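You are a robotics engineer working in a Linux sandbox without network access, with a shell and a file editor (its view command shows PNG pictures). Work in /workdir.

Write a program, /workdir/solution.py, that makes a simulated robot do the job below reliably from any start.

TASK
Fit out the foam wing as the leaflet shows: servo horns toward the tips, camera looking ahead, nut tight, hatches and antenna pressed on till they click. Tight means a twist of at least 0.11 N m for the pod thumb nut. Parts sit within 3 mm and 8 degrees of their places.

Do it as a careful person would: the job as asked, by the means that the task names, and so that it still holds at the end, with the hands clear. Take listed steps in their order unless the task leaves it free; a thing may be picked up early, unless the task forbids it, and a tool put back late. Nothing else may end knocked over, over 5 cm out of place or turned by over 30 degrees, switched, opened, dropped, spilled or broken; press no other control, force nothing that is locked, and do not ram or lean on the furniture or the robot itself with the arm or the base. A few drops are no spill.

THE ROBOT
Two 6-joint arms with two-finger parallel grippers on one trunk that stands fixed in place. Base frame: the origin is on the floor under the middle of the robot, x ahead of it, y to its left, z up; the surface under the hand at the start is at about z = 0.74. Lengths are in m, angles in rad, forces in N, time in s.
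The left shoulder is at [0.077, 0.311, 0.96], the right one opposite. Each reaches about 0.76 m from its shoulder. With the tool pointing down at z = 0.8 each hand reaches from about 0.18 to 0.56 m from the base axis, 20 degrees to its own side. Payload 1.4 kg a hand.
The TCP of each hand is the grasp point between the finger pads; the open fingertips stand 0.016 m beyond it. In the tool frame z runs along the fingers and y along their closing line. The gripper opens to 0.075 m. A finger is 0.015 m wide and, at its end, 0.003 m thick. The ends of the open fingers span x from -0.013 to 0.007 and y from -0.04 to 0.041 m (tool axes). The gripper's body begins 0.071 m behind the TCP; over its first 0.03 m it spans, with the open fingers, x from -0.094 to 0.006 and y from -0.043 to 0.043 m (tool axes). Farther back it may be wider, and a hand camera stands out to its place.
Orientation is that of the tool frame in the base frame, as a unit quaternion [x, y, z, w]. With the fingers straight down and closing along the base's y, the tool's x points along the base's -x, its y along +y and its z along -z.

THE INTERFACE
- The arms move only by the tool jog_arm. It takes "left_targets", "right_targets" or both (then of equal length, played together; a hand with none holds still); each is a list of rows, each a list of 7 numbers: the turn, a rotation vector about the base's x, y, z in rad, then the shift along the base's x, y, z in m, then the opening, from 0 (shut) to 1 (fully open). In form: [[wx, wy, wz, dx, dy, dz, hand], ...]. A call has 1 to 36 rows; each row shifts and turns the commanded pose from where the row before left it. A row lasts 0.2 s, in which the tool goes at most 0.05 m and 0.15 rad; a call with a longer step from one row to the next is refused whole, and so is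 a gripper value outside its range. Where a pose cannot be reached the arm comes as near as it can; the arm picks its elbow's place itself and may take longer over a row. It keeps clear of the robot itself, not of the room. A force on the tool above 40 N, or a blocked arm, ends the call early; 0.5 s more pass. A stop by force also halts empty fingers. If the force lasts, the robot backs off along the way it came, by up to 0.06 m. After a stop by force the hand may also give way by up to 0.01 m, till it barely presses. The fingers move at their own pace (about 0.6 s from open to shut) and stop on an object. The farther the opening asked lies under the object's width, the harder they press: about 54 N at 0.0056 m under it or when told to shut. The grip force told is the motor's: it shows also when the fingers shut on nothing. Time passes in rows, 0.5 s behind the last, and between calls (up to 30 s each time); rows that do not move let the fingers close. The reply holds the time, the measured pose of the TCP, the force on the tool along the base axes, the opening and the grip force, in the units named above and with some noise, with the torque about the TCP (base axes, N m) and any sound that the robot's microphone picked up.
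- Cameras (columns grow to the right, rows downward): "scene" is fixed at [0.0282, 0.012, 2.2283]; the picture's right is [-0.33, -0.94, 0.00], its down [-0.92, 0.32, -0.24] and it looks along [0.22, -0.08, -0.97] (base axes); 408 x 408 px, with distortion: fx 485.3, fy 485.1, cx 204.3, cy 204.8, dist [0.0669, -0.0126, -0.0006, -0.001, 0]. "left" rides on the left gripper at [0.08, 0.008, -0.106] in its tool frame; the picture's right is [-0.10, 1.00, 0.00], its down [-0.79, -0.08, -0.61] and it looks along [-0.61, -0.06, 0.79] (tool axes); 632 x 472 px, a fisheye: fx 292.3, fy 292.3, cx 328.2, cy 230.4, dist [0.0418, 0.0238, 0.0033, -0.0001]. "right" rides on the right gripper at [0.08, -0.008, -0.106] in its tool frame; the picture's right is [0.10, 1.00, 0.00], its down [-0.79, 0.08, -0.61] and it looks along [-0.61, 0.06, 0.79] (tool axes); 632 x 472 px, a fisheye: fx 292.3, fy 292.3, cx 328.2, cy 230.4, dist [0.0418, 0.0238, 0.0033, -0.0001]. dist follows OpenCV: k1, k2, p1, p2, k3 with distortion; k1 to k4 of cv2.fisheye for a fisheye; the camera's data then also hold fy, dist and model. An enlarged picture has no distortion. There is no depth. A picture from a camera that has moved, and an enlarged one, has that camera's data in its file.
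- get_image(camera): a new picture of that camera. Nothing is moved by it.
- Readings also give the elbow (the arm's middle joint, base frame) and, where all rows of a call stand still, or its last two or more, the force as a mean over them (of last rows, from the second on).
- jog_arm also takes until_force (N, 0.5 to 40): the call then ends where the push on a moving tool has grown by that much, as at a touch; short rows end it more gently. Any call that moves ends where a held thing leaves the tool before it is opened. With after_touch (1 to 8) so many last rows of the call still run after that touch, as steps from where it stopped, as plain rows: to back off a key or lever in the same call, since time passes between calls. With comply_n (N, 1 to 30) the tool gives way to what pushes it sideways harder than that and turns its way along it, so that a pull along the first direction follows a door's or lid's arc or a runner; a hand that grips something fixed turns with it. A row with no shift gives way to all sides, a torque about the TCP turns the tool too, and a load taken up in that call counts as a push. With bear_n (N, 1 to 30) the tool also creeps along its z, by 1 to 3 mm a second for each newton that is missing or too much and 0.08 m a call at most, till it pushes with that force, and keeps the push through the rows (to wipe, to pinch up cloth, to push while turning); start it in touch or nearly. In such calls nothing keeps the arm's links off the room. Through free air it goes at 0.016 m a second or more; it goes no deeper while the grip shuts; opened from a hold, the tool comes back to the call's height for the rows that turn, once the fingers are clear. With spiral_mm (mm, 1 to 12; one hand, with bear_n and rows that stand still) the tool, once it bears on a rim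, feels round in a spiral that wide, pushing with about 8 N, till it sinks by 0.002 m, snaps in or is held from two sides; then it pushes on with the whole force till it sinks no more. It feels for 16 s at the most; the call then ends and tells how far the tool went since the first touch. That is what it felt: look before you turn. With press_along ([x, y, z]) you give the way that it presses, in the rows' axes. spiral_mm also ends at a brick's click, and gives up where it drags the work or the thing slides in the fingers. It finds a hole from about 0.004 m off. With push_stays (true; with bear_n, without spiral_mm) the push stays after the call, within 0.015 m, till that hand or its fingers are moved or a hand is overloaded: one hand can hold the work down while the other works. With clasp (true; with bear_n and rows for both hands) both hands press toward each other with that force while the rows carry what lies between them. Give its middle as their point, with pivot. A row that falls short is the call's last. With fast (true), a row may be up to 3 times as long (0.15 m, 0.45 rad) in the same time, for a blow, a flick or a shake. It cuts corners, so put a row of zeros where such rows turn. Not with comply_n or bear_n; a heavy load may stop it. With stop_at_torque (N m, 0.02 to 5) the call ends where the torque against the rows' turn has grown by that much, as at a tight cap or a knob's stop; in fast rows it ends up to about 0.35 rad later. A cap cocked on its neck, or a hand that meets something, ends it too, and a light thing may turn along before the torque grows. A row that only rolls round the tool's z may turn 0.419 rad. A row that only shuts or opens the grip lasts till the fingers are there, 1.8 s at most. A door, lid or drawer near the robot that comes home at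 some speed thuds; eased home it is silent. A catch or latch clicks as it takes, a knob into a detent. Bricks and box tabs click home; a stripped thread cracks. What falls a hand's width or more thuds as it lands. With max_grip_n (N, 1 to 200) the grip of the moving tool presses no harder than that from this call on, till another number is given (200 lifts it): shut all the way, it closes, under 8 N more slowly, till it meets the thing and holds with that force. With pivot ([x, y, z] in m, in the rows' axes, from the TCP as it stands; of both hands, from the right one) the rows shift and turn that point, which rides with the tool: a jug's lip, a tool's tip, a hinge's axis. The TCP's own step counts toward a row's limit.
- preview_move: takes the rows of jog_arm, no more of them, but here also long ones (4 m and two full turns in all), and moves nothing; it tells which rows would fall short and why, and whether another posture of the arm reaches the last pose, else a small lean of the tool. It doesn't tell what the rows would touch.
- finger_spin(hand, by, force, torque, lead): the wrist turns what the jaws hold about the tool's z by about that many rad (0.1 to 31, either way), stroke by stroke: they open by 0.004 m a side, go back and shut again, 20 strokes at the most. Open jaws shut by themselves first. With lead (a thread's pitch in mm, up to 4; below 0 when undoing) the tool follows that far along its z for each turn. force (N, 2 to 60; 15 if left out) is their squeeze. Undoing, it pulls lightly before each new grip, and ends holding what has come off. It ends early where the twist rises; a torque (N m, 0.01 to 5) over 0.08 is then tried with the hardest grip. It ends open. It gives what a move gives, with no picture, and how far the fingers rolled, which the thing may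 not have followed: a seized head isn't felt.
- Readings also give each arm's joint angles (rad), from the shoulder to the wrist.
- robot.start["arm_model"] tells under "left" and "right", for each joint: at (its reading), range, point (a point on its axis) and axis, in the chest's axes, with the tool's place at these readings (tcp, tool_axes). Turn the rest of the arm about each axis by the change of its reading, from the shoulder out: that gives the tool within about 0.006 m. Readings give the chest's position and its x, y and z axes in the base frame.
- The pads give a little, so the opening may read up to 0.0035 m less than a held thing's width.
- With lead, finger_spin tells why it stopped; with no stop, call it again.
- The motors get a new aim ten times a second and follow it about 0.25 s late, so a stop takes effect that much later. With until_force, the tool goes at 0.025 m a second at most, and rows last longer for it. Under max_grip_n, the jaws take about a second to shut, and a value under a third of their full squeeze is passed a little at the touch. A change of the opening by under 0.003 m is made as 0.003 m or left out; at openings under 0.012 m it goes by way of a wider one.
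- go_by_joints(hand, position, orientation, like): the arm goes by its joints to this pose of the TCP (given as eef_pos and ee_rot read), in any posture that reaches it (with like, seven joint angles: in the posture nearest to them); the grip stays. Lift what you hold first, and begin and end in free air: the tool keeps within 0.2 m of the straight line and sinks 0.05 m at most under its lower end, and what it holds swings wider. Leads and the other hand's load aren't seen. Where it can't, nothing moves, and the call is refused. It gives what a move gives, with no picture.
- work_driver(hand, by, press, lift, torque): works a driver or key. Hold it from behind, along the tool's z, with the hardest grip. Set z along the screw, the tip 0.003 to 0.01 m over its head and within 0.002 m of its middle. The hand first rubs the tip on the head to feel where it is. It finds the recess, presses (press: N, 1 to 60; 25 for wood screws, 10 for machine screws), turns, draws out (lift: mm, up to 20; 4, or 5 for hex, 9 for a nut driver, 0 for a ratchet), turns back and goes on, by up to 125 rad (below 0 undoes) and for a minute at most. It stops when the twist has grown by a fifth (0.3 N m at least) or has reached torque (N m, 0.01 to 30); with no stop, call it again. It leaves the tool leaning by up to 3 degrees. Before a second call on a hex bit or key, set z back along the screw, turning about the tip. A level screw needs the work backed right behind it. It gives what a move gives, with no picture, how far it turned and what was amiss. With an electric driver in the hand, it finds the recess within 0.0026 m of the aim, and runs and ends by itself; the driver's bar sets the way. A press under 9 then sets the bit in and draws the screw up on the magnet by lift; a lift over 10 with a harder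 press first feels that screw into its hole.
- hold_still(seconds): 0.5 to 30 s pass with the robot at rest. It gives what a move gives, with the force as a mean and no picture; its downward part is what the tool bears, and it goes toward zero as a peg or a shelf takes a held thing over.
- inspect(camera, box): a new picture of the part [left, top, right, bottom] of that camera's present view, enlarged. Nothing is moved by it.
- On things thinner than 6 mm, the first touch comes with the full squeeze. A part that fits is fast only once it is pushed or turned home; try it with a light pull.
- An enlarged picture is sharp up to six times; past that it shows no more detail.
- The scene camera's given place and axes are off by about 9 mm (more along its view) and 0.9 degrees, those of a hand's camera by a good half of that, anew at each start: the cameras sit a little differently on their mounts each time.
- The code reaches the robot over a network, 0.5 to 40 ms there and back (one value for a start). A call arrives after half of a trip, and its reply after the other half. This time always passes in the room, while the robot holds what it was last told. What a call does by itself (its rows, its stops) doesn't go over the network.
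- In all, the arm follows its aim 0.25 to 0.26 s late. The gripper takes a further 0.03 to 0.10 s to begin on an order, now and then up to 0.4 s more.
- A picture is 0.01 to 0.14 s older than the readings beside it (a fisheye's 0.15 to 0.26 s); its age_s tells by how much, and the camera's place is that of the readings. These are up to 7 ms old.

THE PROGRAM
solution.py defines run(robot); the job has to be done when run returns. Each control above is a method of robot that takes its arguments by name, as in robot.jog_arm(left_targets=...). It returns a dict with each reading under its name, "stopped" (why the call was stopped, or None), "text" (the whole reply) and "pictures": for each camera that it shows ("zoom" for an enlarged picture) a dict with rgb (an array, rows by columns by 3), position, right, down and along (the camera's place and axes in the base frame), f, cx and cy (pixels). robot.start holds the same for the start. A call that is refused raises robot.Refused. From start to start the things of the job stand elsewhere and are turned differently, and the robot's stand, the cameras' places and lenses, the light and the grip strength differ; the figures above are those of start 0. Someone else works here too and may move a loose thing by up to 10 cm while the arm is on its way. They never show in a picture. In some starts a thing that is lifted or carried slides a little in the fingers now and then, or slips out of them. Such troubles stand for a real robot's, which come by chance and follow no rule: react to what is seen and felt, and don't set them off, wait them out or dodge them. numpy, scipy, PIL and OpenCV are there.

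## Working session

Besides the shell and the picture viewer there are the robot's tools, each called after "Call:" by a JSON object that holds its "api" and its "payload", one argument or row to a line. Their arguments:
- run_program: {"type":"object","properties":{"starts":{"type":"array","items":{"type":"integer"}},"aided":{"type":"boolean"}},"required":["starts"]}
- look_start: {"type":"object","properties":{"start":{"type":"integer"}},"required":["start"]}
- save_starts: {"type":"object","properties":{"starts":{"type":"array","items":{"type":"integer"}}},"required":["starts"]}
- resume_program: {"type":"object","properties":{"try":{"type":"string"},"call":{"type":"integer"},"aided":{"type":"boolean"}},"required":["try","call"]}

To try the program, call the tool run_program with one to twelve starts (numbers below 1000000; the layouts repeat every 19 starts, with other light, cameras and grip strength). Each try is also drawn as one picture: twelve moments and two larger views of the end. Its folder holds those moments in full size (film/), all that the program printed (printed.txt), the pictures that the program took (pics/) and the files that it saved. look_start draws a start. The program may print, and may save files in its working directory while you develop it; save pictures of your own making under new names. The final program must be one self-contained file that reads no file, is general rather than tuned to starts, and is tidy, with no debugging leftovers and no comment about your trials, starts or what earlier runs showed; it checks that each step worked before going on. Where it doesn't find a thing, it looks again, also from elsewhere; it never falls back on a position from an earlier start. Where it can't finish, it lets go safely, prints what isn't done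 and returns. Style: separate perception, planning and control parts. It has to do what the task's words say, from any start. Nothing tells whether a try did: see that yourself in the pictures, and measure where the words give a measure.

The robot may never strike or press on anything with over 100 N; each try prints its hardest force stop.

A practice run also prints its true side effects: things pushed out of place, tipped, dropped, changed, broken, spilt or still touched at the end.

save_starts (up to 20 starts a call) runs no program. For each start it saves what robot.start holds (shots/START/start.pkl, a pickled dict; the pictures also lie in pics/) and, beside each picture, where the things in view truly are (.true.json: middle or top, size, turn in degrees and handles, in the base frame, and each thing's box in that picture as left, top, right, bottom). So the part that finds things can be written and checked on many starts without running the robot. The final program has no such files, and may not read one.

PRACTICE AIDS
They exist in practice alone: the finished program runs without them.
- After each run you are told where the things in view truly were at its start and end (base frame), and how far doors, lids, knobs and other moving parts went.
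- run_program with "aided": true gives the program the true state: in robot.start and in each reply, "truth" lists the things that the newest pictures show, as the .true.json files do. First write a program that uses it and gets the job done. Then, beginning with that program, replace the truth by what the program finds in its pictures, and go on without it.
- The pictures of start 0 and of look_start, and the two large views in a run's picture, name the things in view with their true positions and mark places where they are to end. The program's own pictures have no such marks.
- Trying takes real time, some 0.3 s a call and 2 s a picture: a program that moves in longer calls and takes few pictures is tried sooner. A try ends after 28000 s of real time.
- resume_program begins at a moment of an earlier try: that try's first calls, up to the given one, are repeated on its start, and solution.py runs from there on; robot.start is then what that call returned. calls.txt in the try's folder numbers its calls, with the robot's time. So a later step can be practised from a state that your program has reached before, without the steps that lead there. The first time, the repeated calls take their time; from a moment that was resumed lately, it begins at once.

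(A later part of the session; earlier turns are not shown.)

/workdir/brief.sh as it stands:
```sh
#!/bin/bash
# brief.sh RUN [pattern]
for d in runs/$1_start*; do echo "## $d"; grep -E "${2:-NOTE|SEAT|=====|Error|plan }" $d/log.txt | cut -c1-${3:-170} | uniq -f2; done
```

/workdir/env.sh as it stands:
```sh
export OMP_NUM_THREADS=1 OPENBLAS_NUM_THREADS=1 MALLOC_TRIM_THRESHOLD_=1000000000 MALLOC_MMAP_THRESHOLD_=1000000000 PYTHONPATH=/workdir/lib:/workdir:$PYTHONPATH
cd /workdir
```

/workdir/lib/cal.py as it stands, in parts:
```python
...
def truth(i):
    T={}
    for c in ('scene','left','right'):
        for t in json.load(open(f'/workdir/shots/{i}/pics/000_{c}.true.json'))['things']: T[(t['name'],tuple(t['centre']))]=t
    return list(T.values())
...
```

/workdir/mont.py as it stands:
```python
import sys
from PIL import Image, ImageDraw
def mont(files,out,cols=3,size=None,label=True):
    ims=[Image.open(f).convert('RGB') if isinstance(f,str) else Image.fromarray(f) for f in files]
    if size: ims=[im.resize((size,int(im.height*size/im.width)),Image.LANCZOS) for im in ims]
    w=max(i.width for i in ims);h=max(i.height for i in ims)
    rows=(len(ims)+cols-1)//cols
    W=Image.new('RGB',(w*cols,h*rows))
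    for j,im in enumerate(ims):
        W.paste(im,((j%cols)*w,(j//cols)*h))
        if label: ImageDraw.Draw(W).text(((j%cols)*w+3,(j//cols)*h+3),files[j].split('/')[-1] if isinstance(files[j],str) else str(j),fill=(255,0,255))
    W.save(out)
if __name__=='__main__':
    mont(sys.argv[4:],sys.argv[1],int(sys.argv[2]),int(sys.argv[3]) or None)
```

Call:
{"api": "run_program", "payload": {
  "starts": [0,1,2,5],
  "aided": true
}}

```text
start 0: the program ran to its end; ended at 690 s after 476 calls; force stops 0; side effects: none; picture: runs/018_start0/film.png
truly, at the start (base frame, m): foam wing middle [0.391, -0.112, 0.758], turned -89.0 degrees; carbon spar middle [0.407, -0.394, 0.75], turned -2.0 degrees; wing battery middle [0.314, 0.284, 0.756], turned -93.0 degrees; radio receiver middle [0.283, 0.213, 0.751], turned 99.0 degrees; autopilot module middle [0.394, 0.28, 0.752], turned -93.0 degrees; motor driver middle [0.335, 0.223, 0.751], turned -93.0 degrees; wing camera middle [0.449, 0.215, 0.757], turned -93.0 degrees; satellite receiver middle [0.391, 0.218, 0.752], turned -93.0 degrees; video transmitter middle [0.452, 0.277, 0.755], turned -93.0 degrees; servo middle [0.293, 0.171, 0.756], turned -93.0 degrees; servo middle [0.349, 0.168, 0.756], turned -93.0 degrees; wing fin middle [0.424, 0.167, 0.783], turned -93.0 degrees; wing fin middle [0.505, 0.162, 0.783], turned -93.0 degrees; motor pod middle [0.505, 0.244, 0.759], turned -93.0 degrees; nose hatch middle [0.335, -0.452, 0.753], turned -92.0 degrees; tail hatch middle [0.462, -0.457, 0.752], turned -92.0 degrees
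truly, at the end (base frame, m): foam wing middle [0.386, -0.11, 0.758], turned -89.0 degrees; carbon spar middle [0.404, -0.11, 0.756], turned 91.0 degrees; wing battery middle [0.324, -0.11, 0.764], turned -89.0 degrees; radio receiver middle [0.283, 0.213, 0.751], turned 99.0 degrees; autopilot module middle [0.394, 0.28, 0.752], turned -93.0 degrees; motor driver middle [0.335, 0.223, 0.751], turned -93.0 degrees; wing camera middle [0.449, 0.215, 0.757], turned -93.0 degrees; satellite receiver middle [0.391, 0.218, 0.752], turned -93.0 degrees; video transmitter middle [0.452, 0.277, 0.755], turned -93.0 degrees; servo middle [0.448, -0.232, 0.758], turned -89.0 degrees; servo middle [0.445, 0.013, 0.762], turned 91.0 degrees; wing fin middle [0.424, 0.168, 0.783], turned -93.0 degrees; wing fin middle [0.506, 0.162, 0.783], turned -93.0 degrees; motor pod middle [0.505, 0.244, 0.759], turned -93.0 degrees; nose hatch middle [0.335, -0.451, 0.753], turned -92.0 degrees; tail hatch middle [0.462, -0.456, 0.752], turned -92.0 degrees
/workdir/lib/devrun.py:64: RuntimeWarning: invalid value encountered in arccos
  def tl(h): return '%s tilt %.0f head %.0f open %.0f short %.1f'%(h.hand,np.arccos(-h.tool[2,2])/DEG,heading(h.tool@inv(DOWNWARD))/DEG,h.opening,h.short)

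start 1: the program ran to its end; ended at 371 s after 296 calls; force stops 0; side effects: none; picture: runs/018_start1/film.png
truly, at the start (base frame, m): foam wing middle [0.381, -0.07, 0.758], turned -89.0 degrees; carbon spar middle [0.389, -0.355, 0.75], turned -3.0 degrees; wing battery middle [0.304, 0.315, 0.756], turned -88.0 degrees; radio receiver middle [0.287, 0.255, 0.751], turned -88.0 degrees; autopilot module middle [0.384, 0.319, 0.752], turned -88.0 degrees; motor driver middle [0.331, 0.256, 0.751], turned -88.0 degrees; wing camera middle [0.431, 0.266, 0.757], turned -174.0 degrees; satellite receiver middle [0.387, 0.257, 0.752], turned -88.0 degrees; video transmitter middle [0.442, 0.321, 0.755], turned -88.0 degrees; servo middle [0.293, 0.201, 0.756], turned -88.0 degrees; servo middle [0.349, 0.203, 0.756], turned -88.0 degrees; wing fin middle [0.424, 0.208, 0.783], turned -88.0 degrees; wing fin middle [0.506, 0.212, 0.783], turned -88.0 degrees; motor pod middle [0.498, 0.293, 0.759], turned -88.0 degrees; nose hatch middle [0.38, -0.42, 0.753], turned 83.0 degrees; tail hatch middle [0.489, -0.462, 0.752], turned -18.0 degrees
truly, at the end (base frame, m): foam wing middle [0.378, -0.071, 0.758], turned -89.0 degrees; carbon spar middle [0.397, -0.071, 0.756], turned 91.0 degrees; wing battery middle [0.315, -0.073, 0.764], turned -89.0 degrees; radio receiver middle [0.287, 0.255, 0.751], turned -88.0 degrees; autopilot module middle [0.384, 0.319, 0.752], turned -88.0 degrees; motor driver middle [0.331, 0.256, 0.751], turned -88.0 degrees; wing camera middle [0.431, 0.266, 0.757], turned -174.0 degrees; satellite receiver middle [0.387, 0.257, 0.752], turned -88.0 degrees; video transmitter middle [0.442, 0.321,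 0.755], turned -88.0 degrees; servo middle [0.441, -0.192, 0.758], turned -89.0 degrees; servo middle [0.438, 0.052, 0.758], turned 91.0 degrees; wing fin middle [0.424, 0.208, 0.783], turned -88.0 degrees; wing fin middle [0.506, 0.212, 0.783], turned -88.0 degrees; motor pod middle [0.498, 0.293, 0.759], turned -88.0 degrees; nose hatch middle [0.38, -0.42, 0.753], turned 83.0 degrees; tail hatch middle [0.489, -0.462, 0.752], turned -18.0 degrees

start 2: the program ran to its end; ended at 758 s after 477 calls; force stops 0; side effects: none; picture: runs/018_start2/film.png
truly, at the start (base frame, m): foam wing middle [0.433, -0.173, 0.758], turned -85.0 degrees; carbon spar middle [0.452, -0.452, 0.75], turned 0.0 degrees; wing battery middle [0.356, 0.22, 0.756], turned -90.0 degrees; radio receiver middle [0.336, 0.16, 0.751], turned -90.0 degrees; autopilot module middle [0.436, 0.22, 0.752], turned -90.0 degrees; motor driver middle [0.38, 0.16, 0.751], turned -90.0 degrees; wing camera middle [0.483, 0.162, 0.757], turned 176.0 degrees; satellite receiver middle [0.421, 0.169, 0.752], turned 163.0 degrees; video transmitter middle [0.494, 0.22, 0.755], turned -90.0 degrees; servo middle [0.34, 0.106, 0.756], turned -90.0 degrees; servo middle [0.396, 0.106, 0.756], turned -90.0 degrees; wing fin middle [0.471, 0.108, 0.783], turned -90.0 degrees; wing fin middle [0.553, 0.108, 0.783], turned -90.0 degrees; motor pod middle [0.548, 0.19, 0.759], turned -90.0 degrees; nose hatch middle [0.382, -0.512, 0.753], turned -90.0 degrees; tail hatch middle [0.492, -0.512, 0.752], turned 68.0 degrees
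truly, at the end (base frame, m): foam wing middle [0.429, -0.178, 0.758], turned -83.0 degrees; carbon spar middle [0.447, -0.173, 0.761], turned -83.0 degrees; wing battery middle [0.366, -0.186, 0.764], turned -83.0 degrees; radio receiver middle [0.336, 0.16, 0.751], turned -90.0 degrees; autopilot module middle [0.436, 0.22, 0.752], turned -90.0 degrees; motor driver middle [0.38, 0.16, 0.751], turned -90.0 degrees; wing camera middle [0.483, 0.162, 0.757], turned 176.0 degrees; satellite receiver middle [0.421, 0.169, 0.752], turned 163.0 degrees; video transmitter middle [0.494, 0.22, 0.755], turned -90.0 degrees; servo middle [0.286, -0.079, 0.752], turned -159.0 degrees; servo middle [0.504, -0.292, 0.758], turned -83.0 degrees; wing fin middle [0.471, 0.108, 0.783], turned -90.0 degrees; wing fin middle [0.553, 0.108, 0.783], turned -90.0 degrees; motor pod middle [0.548, 0.19, 0.759], turned -90.0 degrees; nose hatch middle [0.382, -0.512, 0.753], turned -90.0 degrees; tail hatch middle [0.492, -0.512, 0.752], turned 68.0 degrees
/workdir/lib/devrun.py:64: RuntimeWarning: invalid value encountered in arccos
  def tl(h): return '%s tilt %.0f head %.0f open %.0f short %.1f'%(h.hand,np.arccos(-h.tool[2,2])/DEG,heading(h.tool@inv(DOWNWARD))/DEG,h.opening,h.short)

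start 5: the program ran to its end; ended at 226 s after 142 calls; force stops 0; side effects: wing servo is still touched; picture: runs/018_start5/film.png
truly, at the start (base frame, m): foam wing middle [0.418, -0.121, 0.758], turned -92.0 degrees; carbon spar middle [0.41, -0.392, 0.75], turned 0.0 degrees; wing battery middle [0.321, 0.281, 0.756], turned 79.0 degrees; radio receiver middle [0.291, 0.188, 0.751], turned 20.0 degrees; autopilot module middle [0.386, 0.27, 0.752], turned -90.0 degrees; motor driver middle [0.33, 0.21, 0.751], turned -90.0 degrees; wing camera middle [0.444, 0.208, 0.757], turned -90.0 degrees; satellite receiver middle [0.386, 0.208, 0.752], turned -90.0 degrees; video transmitter middle [0.347, 0.147, 0.755], turned -89.0 degrees; servo middle [0.279, 0.15, 0.756], turned -1.0 degrees; servo middle [0.236, 0.323, 0.752], turned -125.0 degrees; wing fin middle [0.421, 0.158, 0.783], turned -90.0 degrees; wing fin middle [0.503, 0.158, 0.783], turned -90.0 degrees; motor pod middle [0.498, 0.24, 0.759], turned -90.0 degrees; nose hatch middle [0.34, -0.452, 0.753], turned -90.0 degrees; tail hatch middle [0.468, -0.453, 0.752], turned -90.0 degrees
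truly, at the end (base frame, m): foam wing middle [0.416, -0.124, 0.758], turned -92.0 degrees; carbon spar middle [0.434, -0.124, 0.756], turned 88.0 degrees; wing battery middle [0.321, 0.281, 0.756], turned 79.0 degrees; radio receiver middle [0.291, 0.188, 0.751], turned 20.0 degrees; autopilot module middle [0.386, 0.27, 0.752], turned -90.0 degrees; motor driver middle [0.33, 0.21, 0.751], turned -90.0 degrees; wing camera middle [0.444, 0.208, 0.757], turned -90.0 degrees; satellite receiver middle [0.386, 0.208, 0.752], turned -90.0 degrees; video transmitter middle [0.347, 0.147, 0.755], turned -89.0 degrees; servo middle [0.279, 0.15, 0.756], turned -1.0 degrees; servo middle [0.48, -0.005, 0.822], turned 88.0 degrees; wing fin middle [0.421, 0.158, 0.783], turned -90.0 degrees; wing fin middle [0.503, 0.158, 0.783], turned -90.0 degrees; motor pod middle [0.498, 0.24, 0.759], turned -90.0 degrees; nose hatch middle [0.34, -0.452, 0.753], turned -90.0 degrees; tail hatch middle [0.468, -0.452, 0.752], turned -90.0 degrees
```

```bash
cd /workdir; ./brief.sh 018
```

```text
## runs/018_start0
[16 28s] ===== spar real 60s cpu 21s mem 235
[16 28s] plan 1.4s spar spar 2.2 right tilt 15 head -2 open 14 short 0.0 > right tilt 15 head 91 open 12 short 8.0 tip (0.0 -3.2 4.1) w 5.0
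[53 72s] SEAT spar h -0.5 lean 4.9 0.86 (0.4 1.2 -0.5) TRUE (21.0 -0.3 16.0) yaw -179 tilt 0 z [10, 22]
[53 72s] ===== left servo real 139s cpu 30s mem 235
[53 72s] plan 9.2s left servo table inf
[53 72s] plan 7.4s left servo table 6.5 left tilt nan head -93 open 32 short 0.0 > left tilt 0 head -45 open 27 short 0.0 tip (0.0 1.0 4.8) w 23.0
[74 121s] plan 8.1s left servo table 6.6 left tilt 0 head -93 open 32 short 0.0 > left tilt 0 head -45 open 27 short 0.0 tip (0.0 1.0 4.8) w 23.0
[74 121s] plan 0.8s left servo left servo 3.5 left tilt 15 head -135 open 33 short 0.0 > left tilt 15 head 1 open 28 short 2.9 tip (-4.1 0.0 8.5) w 24.0
[99 161s] NOTE left servo: the servo cannot be put in as it is held
[108 174s] plan 8.8s left servo table 6.7 left tilt 0 head -93 open 32 short 0.0 > left tilt 0 head -68 open 27 short 0.0 tip (0.0 1.0 4.8) w 23.0
[108 174s] plan 14.9s left servo table 10.9 left tilt 45 head 68 open 33 short 0.0 > left tilt 45 head 45 open 28 short 0.0 tip (7.6 0.0 4.9) w 24.0
[126 225s] plan 0.7s left servo left servo 3.6 left tilt 15 head -158 open 33 short 0.0 > left tilt 15 head 1 open 28 short 2.9 tip (-4.1 0.0 8.5) w 24.0
[126 225s] plan 16.9s left servo table 10.7 left tilt 45 head 67 open 33 short 0.0 > left tilt 45 head 45 open 28 short 0.0 tip (7.6 0.0 4.9) w 24.0
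[160 282s] NOTE left servo: the servo cannot be put in as it is held
[172 304s] plan 12.9s left servo table 10.7 left tilt 45 head 45 open 33 short 0.0 > left tilt 45 head -113 open 28 short 0.0 tip (7.6 0.0 4.9) w 24.0
[172 304s] plan 10.3s left servo table inf
[175 328s] plan 1.9s left servo left servo 4.4 left tilt 0 head 35 open 33 short 0.0 > left tilt 0 head 2 open 28 short 2.9 tip (5.8 0.0 7.8) w 24.0
[175 328s] plan 7.6s left servo table 10.7 left tilt 45 head 67 open 33 short 0.0 > left tilt 45 head 45 open 28 short 0.0 tip (7.6 0.0 4.9) w 24.0
[204 371s] SEAT left servo h 2.6 lean 9.6 0.86 (0.5 0.2 2.8) TRUE (61.3 122.0 22.0) yaw -180 tilt 13 z [7, 37]
[204 371s] ===== right servo real 636s cpu 179s mem 235
[204 371s] plan 14.0s right servo table 9.7 left tilt 45 head 67 open 33 short 0.0 > left tilt 45 head -90 open 28 short 0.0 tip (7.6 0.0 4.9) w 24.0
[214 413s] plan 0.8s right servo right servo 4.3 right tilt 15 head -22 open 32 short 0.0 > right tilt 15 head 92 open 27 short 2.9 tip (0.0 -6.5 9.1) w 23.0
[346 546s] NOTE right servo: the servo does not go in
[355 558s] plan 1.1s right servo right servo 2.4 right tilt 0 head 0 open 33 short 0.0 > right tilt 0 head 0 open 28 short 2.9 tip (3.7 0.0 6.2) w 24.0
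[406 611s] NOTE right servo: the servo cannot be put in as it is held
[415 622s] plan 1.0s right servo right servo 2.4 right tilt 0 head 0 open 33 short 0.0 > right tilt 0 head -0 open 28 short 2.9 tip (3.7 0.0 6.2) w 24.0
[446 654s] SEAT right servo h -1.4 lean 1.8 0.79 (-0.5 -0.1 -1.4) TRUE (61.9 -123.1 18.0) yaw 0 tilt 0 z [6, 31]
[446 654s] ===== battery real 1168s cpu 248s mem 235
[446 654s] plan 1.4s battery battery 0.8 left tilt 15 head -4 open 43 short 0.0 > left tilt 15 head -0 open 38 short 3.5 tip (-1.6 0.0 14.2) w 34.0
[476 690s] SEAT battery h -1.9 lean 0.9 0.86 (0.1 0.5 -1.9) TRUE (-60.0 1.1 24.0) yaw 0 tilt 0 z [12, 36]
[476 690s] ===== end real 1230s cpu 258s mem 235
## runs/018_start1
[16 34s] ===== spar real 71s cpu 26s mem 231
[16 34s] plan 1.3s spar spar 2.2 right tilt 15 head -2 open 14 short 0.0 > right tilt 15 head 91 open 12 short 8.0 tip (0.0 -3.2 4.1) w 5.0
[49 76s] SEAT spar h -0.9 lean 2.1 0.88 (-0.4 0.5 -0.9) TRUE (21.0 -0.3 16.0) yaw -180 tilt 0 z [10, 22]
[49 76s] ===== left servo real 142s cpu 35s mem 231
[49 76s] plan 3.4s left servo left servo 4.5 left tilt 15 head 93 open 32 short 0.0 > left tilt 15 head -88 open 27 short 2.9 tip (0.0 -6.5 9.1) w 23.0
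[49 76s] plan 1.0s left servo left servo 4.5 left tilt 15 head 93 open 32 short 0.0 > left tilt 15 head -88 open 27 short 2.9 tip (0.0 -6.5 9.1) w 23.0
[166 202s] SEAT left servo h -1.7 lean 0.5 0.87 (0.5 -0.1 -1.7) TRUE (63.1 122.0 18.0) yaw -180 tilt 0 z [6, 31]
[166 202s] ===== right servo real 377s cpu 53s mem 231
[166 202s] plan 10.5s right servo table 5.2 left tilt 0 head -88 open 32 short 0.0 > left tilt 0 head -90 open 27 short 0.0 tip (0.0 1.0 4.8) w 23.0
[184 237s] plan 1.5s right servo right servo 2.2 right tilt 15 head 0 open 33 short 0.0 > right tilt 15 head 1 open 28 short 2.9 tip (-0.6 0.0 7.7) w 24.0
[197 259s] NOTE right servo: the wing is not where it was
[205 270s] plan 1.0s right servo right servo 2.2 right tilt 15 head -0 open 33 short 0.0 > right tilt 15 head 1 open 28 short 2.9 tip (-0.6 0.0 7.7) w 24.0
[243 308s] SEAT right servo h -1.6 lean 2.0 0.84 (-0.1 -0.1 -1.6) TRUE (62.9 -123.1 18.0) yaw 0 tilt 0 z [6, 31]
[243 308s] ===== battery real 547s cpu 89s mem 231
[243 308s] plan 1.5s battery battery 0.6 left tilt 0 head 3 open 43 short 0.0 > left tilt 0 head 2 open 38 short 3.5 tip (-1.0 0.0 13.2) w 34.0
[296 370s] SEAT battery h -1.5 lean 1.1 0.85 (-0.4 -0.3 -1.5) TRUE (-61.0 -0.9 24.0) yaw 0 tilt 0 z [12, 36]
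[296 370s] ===== end real 646s cpu 103s mem 231
## runs/018_start2
[16 32s] ===== spar real 69s cpu 25s mem 237
[16 32s] plan 1.4s spar spar 2.3 right tilt 0 head 1 open 14 short 0.0 > right tilt 0 head -85 open 12 short 8.0 tip (0.0 -1.0 5.6) w 5.0
[68 90s] SEAT spar h 10.8 lean 7.7 0.83 (-0.0 1.1 10.8) TRUE (20.4 3.1 21.0) yaw 0 tilt 4 z [10, 33]
[68 90s] ===== left servo real 178s cpu 34s mem 237
[68 90s] plan 9.6s left servo table 6.5 left tilt 0 head -90 open 32 short 0.0 > left tilt 0 head 45 open 27 short 0.0 tip (0.0 1.0 4.8) w 23.0
[68 90s] plan 4.6s left servo table 6.5 left tilt 0 head -89 open 32 short 0.0 > left tilt 0 head 45 open 27 short 0.0 tip (0.0 1.0 4.8) w 23.0
[89 138s] plan 1.5s left servo left servo 3.5 right tilt 15 head -45 open 33 short 0.0 > right tilt 15 head 6 open 28 short 2.9 tip (-4.1 0.0 8.5) w 24.0
[89 138s] plan 10.6s left servo table 6.5 left tilt nan head -89 open 32 short 0.0 > left tilt 0 head 45 open 27 short 0.0 tip (0.0 1.0 4.8) w 23.0
[126 195s] NOTE left servo: the servo cannot be put in as it is held
[135 211s] plan 14.4s left servo table 10.8 left tilt 45 head -22 open 33 short 0.0 > left tilt 45 head -135 open 28 short 0.0 tip (-2.7 0.0 11.9) w 24.0
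[135 211s] plan 7.6s left servo table 6.5 left tilt 0 head -89 open 32 short 0.0 > left tilt 0 head 45 open 27 short 0.0 tip (0.0 1.0 4.8) w 23.0
[154 266s] plan 11.4s left servo table 10.8 left tilt 45 head -22 open 33 short 0.0 > left tilt 45 head -135 open 28 short 0.0 tip (-2.7 0.0 11.9) w 24.0
[154 266s] plan 1.2s left servo left servo 3.5 right tilt 15 head -45 open 33 short 0.0 > right tilt 15 head 7 open 28 short 2.9 tip (-4.1 0.0 8.5) w 24.0
[186 320s] NOTE left servo: the servo cannot be put in as it is held
[195 335s] plan 15.1s left servo table 10.9 left tilt 45 head -23 open 33 short 0.0 > left tilt 45 head -135 open 28 short 0.0 tip (-2.7 0.0 11.9) w 24.0
[195 335s] plan 1.4s left servo left servo 3.5 right tilt 15 head 68 open 33 short 0.0 > right tilt 15 head 8 open 28 short 2.9 tip (-4.1 0.0 8.5) w 24.0
[225 386s] NOTE left servo: the servo cannot be put in as it is held
[234 401s] plan 12.9s left servo table 10.8 left tilt 45 head -22 open 33 short 0.0 > left tilt 45 head -135 open 28 short 0.0 tip (-2.7 0.0 11.9) w 24.0
[234 401s] plan 24.1s left servo table 10.3 right tilt 45 head 135 open 33 short 0.0 > right tilt 45 head 45 open 28 short 0.0 tip (4.4 0.0 5.3) w 24.0
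[237 432s] plan 6.8s left servo table 11.0 left tilt 45 head -22 open 33 short 0.0 > left tilt 45 head -135 open 28 short 0.0 tip (-2.7 0.0 11.9) w 24.0
[237 432s] plan 0.7s left servo left servo 3.5 right tilt 15 head 138 open 33 short 0.0 > right tilt 15 head 7 open 28 short 2.9 tip (-4.1 0.0 8.5) w 24.0
[266 480s] NOTE left servo: the servo cannot be put in as it is held
[275 493s] plan 24.5s left servo table 9.2 right tilt 45 head 157 open 33 short 0.0 > right tilt 45 head -23 open 28 short 0.0 tip (0.4 0.0 5.0) w 24.0
[275 493s] plan 18.0s left servo table 10.8 left tilt 45 head -67 open 33 short 0.0 > left tilt 45 head -135 open 28 short 0.0 tip (-2.7 0.0 11.9) w 24.0
[278 525s] ===== right servo real 885s cpu 268s mem 237
[278 525s] plan 1.4s right servo right servo 2.4 right tilt nan head -22 open 33 short 0.0 > right tilt 0 head 7 open 28 short 2.9 tip (3.7 0.0 6.2) w 24.0
[278 525s] plan 9.5s right servo table 10.6 right tilt 45 head 113 open 33 short 0.0 > right tilt 45 head -23 open 28 short 0.0 tip (7.6 0.0 4.9) w 24.0
[310 577s] SEAT right servo h -0.2 lean 2.3 0.80 (-0.6 0.0 -0.2) TRUE (63.7 -121.4 18.0) yaw 0 tilt 0 z [6, 31]
[310 577s] ===== battery real 973s cpu 286s mem 237
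[311 579s] plan 1.3s battery battery 4.6 left tilt 30 head 0 open 43 short 0.0 > left tilt 30 head -173 open 38 short 1.8 tip (1.6 0.0 16.7) w 34.0
[429 701s] NOTE battery: the battery does not go in
[438 716s] plan 1.0s battery battery 0.6 right tilt 0 head 22 open 43 short 0.0 > right tilt 0 head 7 open 38 short 3.5 tip (-1.0 0.0 13.2) w 34.0
[477 758s] SEAT battery h -1.7 lean 0.5 0.85 (-0.7 -0.7 -1.7) TRUE (-61.5 -0.3 24.0) yaw 0 tilt 0 z [12, 36]
[477 758s] ===== end real 1284s cpu 310s mem 237
## runs/018_start5
[20 39s] ===== spar real 79s cpu 26s mem 238
[20 39s] plan 0.9s spar spar 2.2 right tilt 15 head -1 open 14 short 0.0 > right tilt 15 head 87 open 12 short 8.0 tip (0.0 -3.2 4.1) w 5.0
[50 77s] SEAT spar h -1.2 lean 1.6 0.88 (-0.5 0.7 -1.2) TRUE (19.0 0.6 16.0) yaw -180 tilt 0 z [10, 22]
[50 77s] ===== left servo real 143s cpu 35s mem 238
[50 77s] plan 9.0s left servo table 10.3 left tilt 6 head -93 open 30 short 0.0 > left tilt 15 head -113 open 28 short 0.0 tip (0.2 0.0 9.1) w 24.0
[50 77s] plan 5.2s left servo table 8.6 left tilt 30 head 55 open 29 short 0.0 > left tilt 30 head 23 open 27 short 0.0 tip (0.0 6.2 6.4) w 23.0
[71 119s] plan 9.6s left servo table 10.3 left tilt 6 head -94 open 30 short 0.0 > left tilt 15 head -135 open 28 short 0.0 tip (0.2 0.0 9.1) w 24.0
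[71 119s] plan 0.4s left servo left servo 3.8 right tilt 30 head 113 open 33 short 0.0 > right tilt 30 head -3 open 28 short 2.9 tip (-4.2 0.0 8.1) w 24.0
[99 168s] NOTE left servo: the servo cannot be put in as it is held
[103 173s] NOTE left servo: there is no free way for the right arm
[112 190s] plan 4.8s left servo table 10.2 left tilt 6 head -94 open 30 short 0.0 > left tilt 15 head -45 open 28 short 0.0 tip (0.2 0.0 9.1) w 24.0
[112 190s] plan 0.5s left servo left servo 3.7 right tilt 15 head 68 open 33 short 0.0 > right tilt 15 head -3 open 28 short 2.9 tip (-4.1 0.0 8.5) w 24.0
[141 224s] NOTE left servo: the servo cannot be put in as it is held
[142 226s] NOTE left servo: there is no way to set the servo down
[142 226s] ===== right servo real 409s cpu 100s mem 238
[142 226s] NOTE right servo: there is no way to set the servo down
[142 226s] ===== battery real 422s cpu 112s mem 238
[142 226s] NOTE battery: there is no way to set the servo down
[142 226s] ===== end real 435s cpu 125s mem 238
```

```bash
cd /workdir; awk -F'[][ ]' '$2>=84 && $2<=100' runs/018_start0/log.txt | cut -c1-200; echo; awk -F'[][ ]' '$2>=222 && $2<=275' runs/018_start0/log.txt | sed -e 's/-> ([^)]*)//' | cut -c1-200
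```

```text
[85 146s] look L wing (-4.7 -1.7 -0.6 | -0.3 0.7 -0.5) load 0.83 (1.1 0.1 0.8 | 0.2 0.6 -0.1) rel (-5.0 -4.7 35.9 | -0.4 1.3 -0.5) TRUE (57.1 117.1 55.0) yaw -180 tilt 1 z [43, 68]
[86 149s] L 4r (4.5 4.7 -20.5) -> (452.5 9.2 786.3) F (1.0 0.7 0.4) w22.7 rel (-0.4 0.6 16.0 | -0.1 -0.0 -0.5)  
[88 149s] look L wing (0.1 -0.1 0.1 | -0.0 -0.0 0.0) load 0.76 (-0.0 -0.0 0.1 | -0.0 -0.2 -0.0) rel (-0.2 0.4 16.0 | -0.1 -0.2 -0.4) TRUE (62.1 122.0 37.0) yaw -180 tilt 1 z [24, 49]
[89 152s] L 2r (0.2 -0.4 -2.0) -> (452.6 8.6 785.6) F (-0.7 0.4 0.5) w22.7 rel (-0.2 -0.1 15.2 | -0.1 -0.2 -0.4)  
[90 152s] L 2r (0.2 0.1 -2.0) -> (454.1 8.1 785.3) F (1.0 -0.4 0.3) w22.7 rel (1.4 -0.7 14.8 | -0.4 -0.4 -0.3)  
[91 153s] L 2r (-1.4 0.7 -2.0) -> (452.8 8.7 782.3) F (0.3 0.2 -0.2) w22.7 rel (0.0 -0.1 11.9 | -0.4 -0.3 -0.5)  
[92 154s] L 2r (-0.0 0.1 -2.0) -> (452.1 8.9 781.3) F (0.3 -0.1 -0.2) w22.7 rel (-0.7 0.2 10.9 | -0.3 -0.3 -0.4)  
[93 155s] L 2r (0.7 -0.2 -2.0) -> (452.3 8.6 779.2) F (-0.9 0.3 0.0) w22.7 rel (-0.5 -0.1 8.8 | -0.3 -0.3 -0.4)  
[94 156s] L 2r (0.5 0.1 -2.0) -> (453.0 8.8 777.2) F (-0.1 0.5 0.4) w22.7 rel (0.2 0.0 6.8 | -0.4 -0.3 -0.5)  
[95 157s] L 2r (-0.2 -0.1 -2.0) -> (453.0 8.8 774.5) F (-0.9 0.9 -0.3) w22.7 rel (0.2 0.1 4.1 | -0.3 -0.3 -0.4)  
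[96 158s] L 2r (-0.2 -0.1 -2.0) -> (452.4 8.5 772.0) F (0.0 0.8 -0.2) w22.7 rel (-0.5 -0.3 1.6 | -0.2 -0.2 -0.6)  
[98 158s] look L wing (0.9 0.8 -0.2 | 0.0 0.0 0.1) load 0.71 (-12.3 -0.0 4.1 | -0.1 33.1 0.2) rel (0.2 0.7 5.3 | 0.1 32.9 -0.6) TRUE (62.2 123.0 23.0) yaw -180 tilt 1 z [10, 35]
[99 161s] L 3r (0.0 0.0 14.0) -> (452.4 10.1 778.5) F (0.7 -0.8 0.5) w22.7 rel (-0.6 2.0 11.9 | 0.4 33.3 -0.5)  
[99 161s] NOTE left servo: the servo cannot be put in as it is held
[100 162s] L 4r (-0.2 0.2 50.0) -> (452.4 10.7 829.9) F (0.2 -0.3 0.2) w22.7 rel (-0.7 2.6 63.3 | 0.5 33.4 -0.4)  

[222 427s] R 1r (-1.3 -0.1 2.2)  F (-0.2 0.5 -1.1) w32.0   
[223 427s] R 1r (0.8 1.1 2.8)  F (0.3 0.4 0.2) w32.0   
[224 428s] R 1r (0.0 0.0 0.0)  F (-0.2 0.0 0.2) w21.8   
[225 430s] R 4r (-0.4 -0.5 45.3)  F (0.4 -0.1 -0.7) w21.8   
[226 434s] R 17r (188.8 -310.5 -0.7)  F (-0.1 0.4 -0.1) w21.8 rel (0.4 2.2 39.4 | 0.5 0.2 0.2)  
[228 434s] look R wing (3.0 4.0 3.3 | 0.4 -0.1 0.2) load 0.81 (0.2 0.0 -1.5 | -0.1 -0.2 0.2) rel (3.4 6.7 44.2 | 1.2 0.2 0.2) TRUE (66.0 -115.3 65.0) yaw 0 tilt 1 z [52, 77]
[229 436s] R 4r (-2.7 -6.2 -28.9)  F (-0.7 0.0 0.3) w21.8 rel (0.2 1.9 15.8 | 0.2 0.0 0.2)  
[231 436s] look R wing (1.4 -1.7 0.3 | -0.0 -0.1 -0.2) load 0.81 (0.1 -0.0 -0.1 | 0.0 0.1 0.0) rel (1.6 0.1 16.2 | 0.0 -0.1 0.0) TRUE (63.8 -121.2 35.0) yaw 0 tilt 0 z [23, 48]
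[232 438s] R 2r (-1.6 -0.1 -2.0)  F (-0.7 0.3 -0.7) w21.8 rel (1.0 -0.7 13.4 | -0.2 -0.1 0.0)  
[233 439s] R 2r (-1.0 0.6 -2.0)  F (0.6 -0.1 0.3) w21.8 rel (-0.1 -0.6 11.3 | -0.2 -0.1 0.0)  
[234 440s] R 2r (0.1 0.7 -2.0)  F (0.3 1.3 -0.1) w21.8 rel (-0.6 -0.3 9.8 | -0.1 -0.0 0.0)  
[235 441s] R 2r (0.6 0.3 -2.0)  F (0.0 0.2 -0.4) w21.8 rel (-0.6 -0.1 8.1 | -0.1 -0.0 0.0)  
[236 442s] R 2r (0.6 0.1 -2.0)  F (0.2 -0.4 0.6) w21.8 rel (-1.0 -0.7 5.4 | -0.2 0.1 -0.0)  
[237 443s] R 2r (0.9 0.7 0.3)  F (-1.3 -0.3 0.2) w21.8 rel (0.5 -0.0 5.2 | -0.2 0.1 -0.0)  
[238 444s] R 2r (-0.5 0.0 -2.0)  F (-1.4 -0.7 1.4) w21.8 rel (0.6 0.3 5.1 | -0.3 0.1 -0.0)  
[239 445s] R 2r (-0.6 -0.3 -2.0)  F (-1.8 0.5 2.2) w21.8 rel (0.9 0.5 4.9 | -0.2 -0.1 0.0)  
[240 446s] R 2r (-0.9 -0.5 0.3)  F (1.0 1.0 1.1) w21.8 rel (1.1 0.2 4.8 | -0.2 -0.1 0.0)  
[241 447s] R 2r (-1.1 -0.2 0.3)  F (0.1 0.3 0.4) w21.8 rel (0.6 0.2 4.6 | -0.1 -0.2 0.0)  
[242 448s] R 2r (-0.6 -0.3 -2.0)  F (-0.1 1.1 2.6) w21.8 rel (0.9 0.0 4.1 | -0.2 -0.3 0.0)  
[243 449s] R 2r (-0.8 -0.1 0.3)  F (0.5 0.0 1.7) w21.8 rel (0.4 -0.2 4.3 | -0.2 -0.3 0.0)  
[244 450s] R 2r (-0.4 0.2 -2.0)  F (0.5 0.7 2.7) w21.8 rel (0.5 -0.5 3.8 | -0.2 -0.5 -0.0)  
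[246 450s] look R wing (-0.5 -0.0 0.5 | -0.0 0.2 0.1) load 0.72 (-0.2 0.0 0.3 | 0.0 -0.2 -0.0) rel (-0.1 -0.4 4.0 | -0.1 -0.3 0.2) TRUE (63.8 -122.2 24.0) yaw 0 tilt 0 z [11, 36]
[247 454s] R 3r (0.0 0.0 19.7)  F (0.1 -1.4 -0.9) w21.8 rel (-3.9 -0.8 14.5 | -0.3 0.5 0.4)  
[248 455s] R 4r (3.7 1.0 1.0)  F (-0.6 0.4 0.0) w21.8 rel (-1.3 -0.1 17.5 | -0.3 0.3 0.2)  
[249 456s] R 2r (1.3 0.2 -2.0)  F (-0.5 0.0 -0.1) w21.8 rel (0.3 0.1 16.0 | -0.2 0.2 0.2)  
[250 457s] R 2r (-0.3 -0.1 -2.0)  F (-0.2 -0.1 0.9) w21.8 rel (0.5 -0.0 16.0 | -0.2 0.2 0.2)  
[251 458s] R 2r (-0.5 0.0 -2.0)  F (0.5 0.2 -0.4) w21.8 rel (0.7 0.3 14.4 | -0.3 0.1 0.3)  
[252 459s] R 2r (-0.7 -0.3 -2.0)  F (0.2 1.2 0.2) w21.8 rel (0.6 -1.3 12.4 | -0.3 0.1 0.1)  
[253 460s] R 2r (-0.7 1.3 -1.7)  F (-0.3 0.7 0.6) w21.8 rel (0.6 0.6 11.2 | -0.2 0.1 0.2)  
[254 461s] R 2r (-0.5 -0.6 -2.0)  F (0.4 0.8 -0.1) w21.8 rel (-0.7 0.4 8.4 | -0.3 0.1 0.3)  
[255 462s] R 2r (0.7 -0.4 -2.0)  F (0.2 0.0 0.9) w21.8 rel (-0.3 -0.5 7.3 | -0.3 0.1 0.1)  
[256 463s] R 2r (0.3 0.5 -2.0)  F (-0.4 0.4 0.1) w21.8 rel (-1.2 -0.2 5.4 | -0.3 0.3 0.1)  
[257 464s] R 2r (1.2 0.2 0.3)  F (-2.1 -0.4 1.3) w21.8 rel (-0.9 -0.3 5.2 | -0.5 0.4 0.0)  
[258 465s] R 2r (0.9 0.4 0.3)  F (-0.7 0.3 0.8) w21.8 rel (0.5 -0.2 6.1 | -0.4 0.4 0.2)  
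[259 466s] R 2r (-0.5 0.2 -2.0)  F (-0.3 -0.5 0.4) w21.8 rel (0.6 0.6 5.8 | -0.3 0.3 0.1)  
[260 467s] R 2r (-0.5 -0.6 -2.0)  F (-0.9 0.2 1.5) w21.8 rel (0.7 0.5 5.6 | -0.3 0.3 0.1)  
[262 467s] look R wing (0.1 0.1 -0.7 | -0.0 -0.1 0.1) load 0.76 (0.0 -0.0 -0.1 | -0.0 0.2 -0.0) rel (0.8 0.4 5.0 | -0.6 0.2 0.2) TRUE (63.8 -121.2 26.0) yaw 0 tilt 0 z [13, 38]
[263 469s] R 3r (0.0 0.0 18.5)  F (0.7 0.1 0.2) w21.8 rel (-0.7 -0.6 13.7 | -0.7 0.6 0.1)  
[264 470s] R 4r (1.3 0.6 1.9)  F (0.8 -0.1 -0.1) w21.8 rel (0.6 0.4 15.6 | -0.7 0.6 0.2)  
[265 471s] R 2r (0.1 -0.4 -2.0)  F (-0.7 0.4 -0.2) w21.8 rel (1.0 0.0 15.5 | -0.7 0.5 0.1)  
[266 472s] R 2r (-0.2 -0.0 -2.0)  F (0.2 0.8 -0.2) w21.8 rel (1.7 1.0 15.6 | -0.7 0.3 0.1)  
[267 473s] R 2r (-0.9 -1.0 -2.0)  F (0.0 0.6 -0.5) w21.8 rel (0.7 -0.7 13.4 | -0.6 0.2 0.1)  
[268 474s] R 2r (0.0 0.7 -2.0)  F (-0.1 -0.1 0.4) w21.8 rel (0.6 0.0 13.3 | -0.7 0.3 0.1)  
[269 475s] R 2r (0.1 -0.0 -2.0)  F (0.0 -0.1 0.4) w21.8 rel (1.8 0.7 11.5 | -0.5 -0.0 0.2)  
[270 476s] R 2r (-1.1 -0.7 -1.1)  F (0.7 0.2 0.2) w21.8 rel (1.6 0.5 9.8 | -0.6 -0.1 0.2)  
[271 477s] R 2r (-0.9 -0.6 0.2)  F (-0.2 0.3 0.2) w21.8 rel (0.2 0.6 9.1 | -0.6 0.1 0.2)  
[272 478s] R 2r (0.5 -0.5 -2.0)  F (0.4 0.8 0.4) w21.8 rel (1.0 -0.3 8.3 | -0.5 -0.0 0.2)  
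[273 479s] R 2r (-0.3 0.3 -2.0)  F (1.3 0.0 0.8) w21.8 rel (1.1 0.1 8.0 | -0.6 -0.1 0.3)  
[274 480s] R 2r (-0.3 -0.1 -2.0)  F (0.8 0.7 1.2) w21.8 rel (1.1 -0.7 5.4 | -0.5 -0.0 0.1)  
[275 481s] R 2r (-0.4 0.7 0.3)  F (-0.4 -0.7 1.3) w21.8 rel (0.8 0.1 5.3 | -0.6 0.1 0.3)  
```

```bash
cd /workdir; source env.sh; python3 - <<'E'
from cal import *
for t in truth(0):
    print({k:v for k,v in t.items() if k not in('box',)} if t['name'] in('foam wing','wing fin','motor pod','tail hatch','nose hatch','wing camera') else '',end='\n' if t['name'] in('foam wing','wing fin','motor pod','tail hatch','nose hatch','wing camera') else '')
E
grep -h "NO WING" runs/018_start1/log.txt | cut -c1-150; cat show.py; python3 show.py 018_start1 480 197 166; sed -n '/===== spar/,/===== left/p' runs/018_start2/log.txt | tail -9 | cut -c1-200
```

```text
{'name': 'foam wing', 'centre': [0.391, -0.112, 0.758], 'size': [0.44, 0.286, 0.037], 'yaw': -89.0, 'tilt': 0, 'foot_top_z': [0.74, 0.777]}
{'name': 'wing camera', 'centre': [0.449, 0.215, 0.757], 'size': [0.023, 0.027, 0.027], 'yaw': -93.0, 'tilt': 0, 'foot_top_z': [0.744, 0.771]}
{'name': 'wing fin', 'centre': [0.424, 0.167, 0.783], 'size': [0.004, 0.074, 0.078], 'yaw': -93.0, 'tilt': 0, 'foot_top_z': [0.744, 0.822]}
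{'name': 'wing fin', 'centre': [0.505, 0.162, 0.783], 'size': [0.004, 0.074, 0.078], 'yaw': -93.0, 'tilt': 0, 'foot_top_z': [0.744, 0.822]}
{'name': 'motor pod', 'centre': [0.505, 0.244, 0.759], 'size': [0.1, 0.066, 0.03], 'yaw': -93.0, 'tilt': 0, 'foot_top_z': [0.744, 0.774]}
{'name': 'nose hatch', 'centre': [0.335, -0.452, 0.753], 'size': [0.054, 0.114, 0.019], 'yaw': -92.0, 'tilt': 0, 'foot_top_z': [0.744, 0.763]}
{'name': 'tail hatch', 'centre': [0.462, -0.457, 0.752], 'size': [0.054, 0.064, 0.016], 'yaw': -92.0, 'tilt': 0, 'foot_top_z': [0.744, 0.76]}
[4 6s] look L NO WING (0.0 0.0 0.0 | 0.0 0.0 0.0)
[12 26s] look R NO WING (-9.6 15.5 -16.5 | 0.7 1.0 -0.8)
[188 246s] look R NO WING (-1.0 0.4 -2.6 | -0.5 -1.1 -0.2)
[197 259s] look R NO WING (1.3 0.2 4.8 | 0.9 0.7 0.0) load 0.86 (1.9 0.1 1.4 | 0.2 -0.4 -0.1) rel (0.7 4.1 44.0 | 1.0 -0.2 0.2) TRUE (54.6 -135.9 63.0
[200 264s] look R NO WING (-0.7 -1.0 -2.2 | -0.9 0.0 -0.1) load 0.83 (-0.0 0.0 -0.1 | 0.0 0.2 -0.0)  
import sys,glob,cv2,numpy as np
run=glob.glob(f'/workdir/runs/{sys.argv[1]}*')[0]; size=int(sys.argv[2]); ims=[]
for a in sys.argv[3:]:
    n=a.rstrip('zf'); f=sorted(glob.glob(f'{run}/an/{int(n):04d}*.jpg'))[0]; im=cv2.imread(f); k=im.shape[1]//632
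    tiles=[im[:,632*i:632*i+632] for i in range(k)]
    for t in (tiles[:1] if a[-1]=='z' else tiles[-1:] if a[-1]=='f' else tiles):
        t=cv2.resize(t,(size,size),interpolation=cv2.INTER_AREA); cv2.putText(t,n,(3,14),0,0.5,(255,0,255)); ims.append(t)
c=min(len(ims),1900//size); ims+=[ims[0]*0]*(-len(ims)%c)
cv2.imwrite('/workdir/v/a.png',np.vstack([np.hstack(ims[i:i+c]) for i in range(0,len(ims),c)]))
[60 85s] R 2r (0.7 -0.3 -1.2) -> (452.5 -171.8 781.9) F (-0.1 -0.7 0.5) w3.9 rel (0.0 -0.3 7.7 | 0.2 -0.0 -0.1)  
[62 85s] look R wing (-0.1 1.5 -0.1 | -0.0 -0.0 -0.3) load 0.76 (-0.1 0.4 -0.1 | 3.4 0.6 -0.2) rel (-1.0 1.3 7.8 | 0.8 3.4 -0.2) TRUE (20.3 2.4 27.0) yaw 0 tilt 2 z [20, 33]
[63 87s] R 3r (0.2 -2.5 0.1) -> (452.0 -170.0 783.8) F (-0.3 0.0 1.5) w3.9 rel (-1.4 1.5 9.7 | -1.1 3.7 -0.4)  
[64 88s] R 3r (-0.1 3.6 -1.8) -> (452.6 -166.9 785.0) F (-0.8 0.0 2.4) w3.9 rel (-0.3 4.0 11.0 | -2.6 3.4 -0.2)  
[65 89s] R 1r (0.0 0.0 0.0) -> (453.6 -170.3 782.1) F (-0.8 -0.3 0.9) w11.9   
[66 90s] R 4r (1.6 0.1 45.1) -> (453.3 -169.6 818.7) F (-0.4 0.0 -0.4) w11.9   
[68 90s] look R wing (0.2 -0.8 -0.4 | 0.1 -0.0 -0.4)
[68 90s] SEAT spar h 10.8 lean 7.7 0.83 (-0.0 1.1 10.8) TRUE (20.4 3.1 21.0) yaw 0 tilt 4 z [10, 33]
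[68 90s] ===== left servo real 178s cpu 34s mem 237
```

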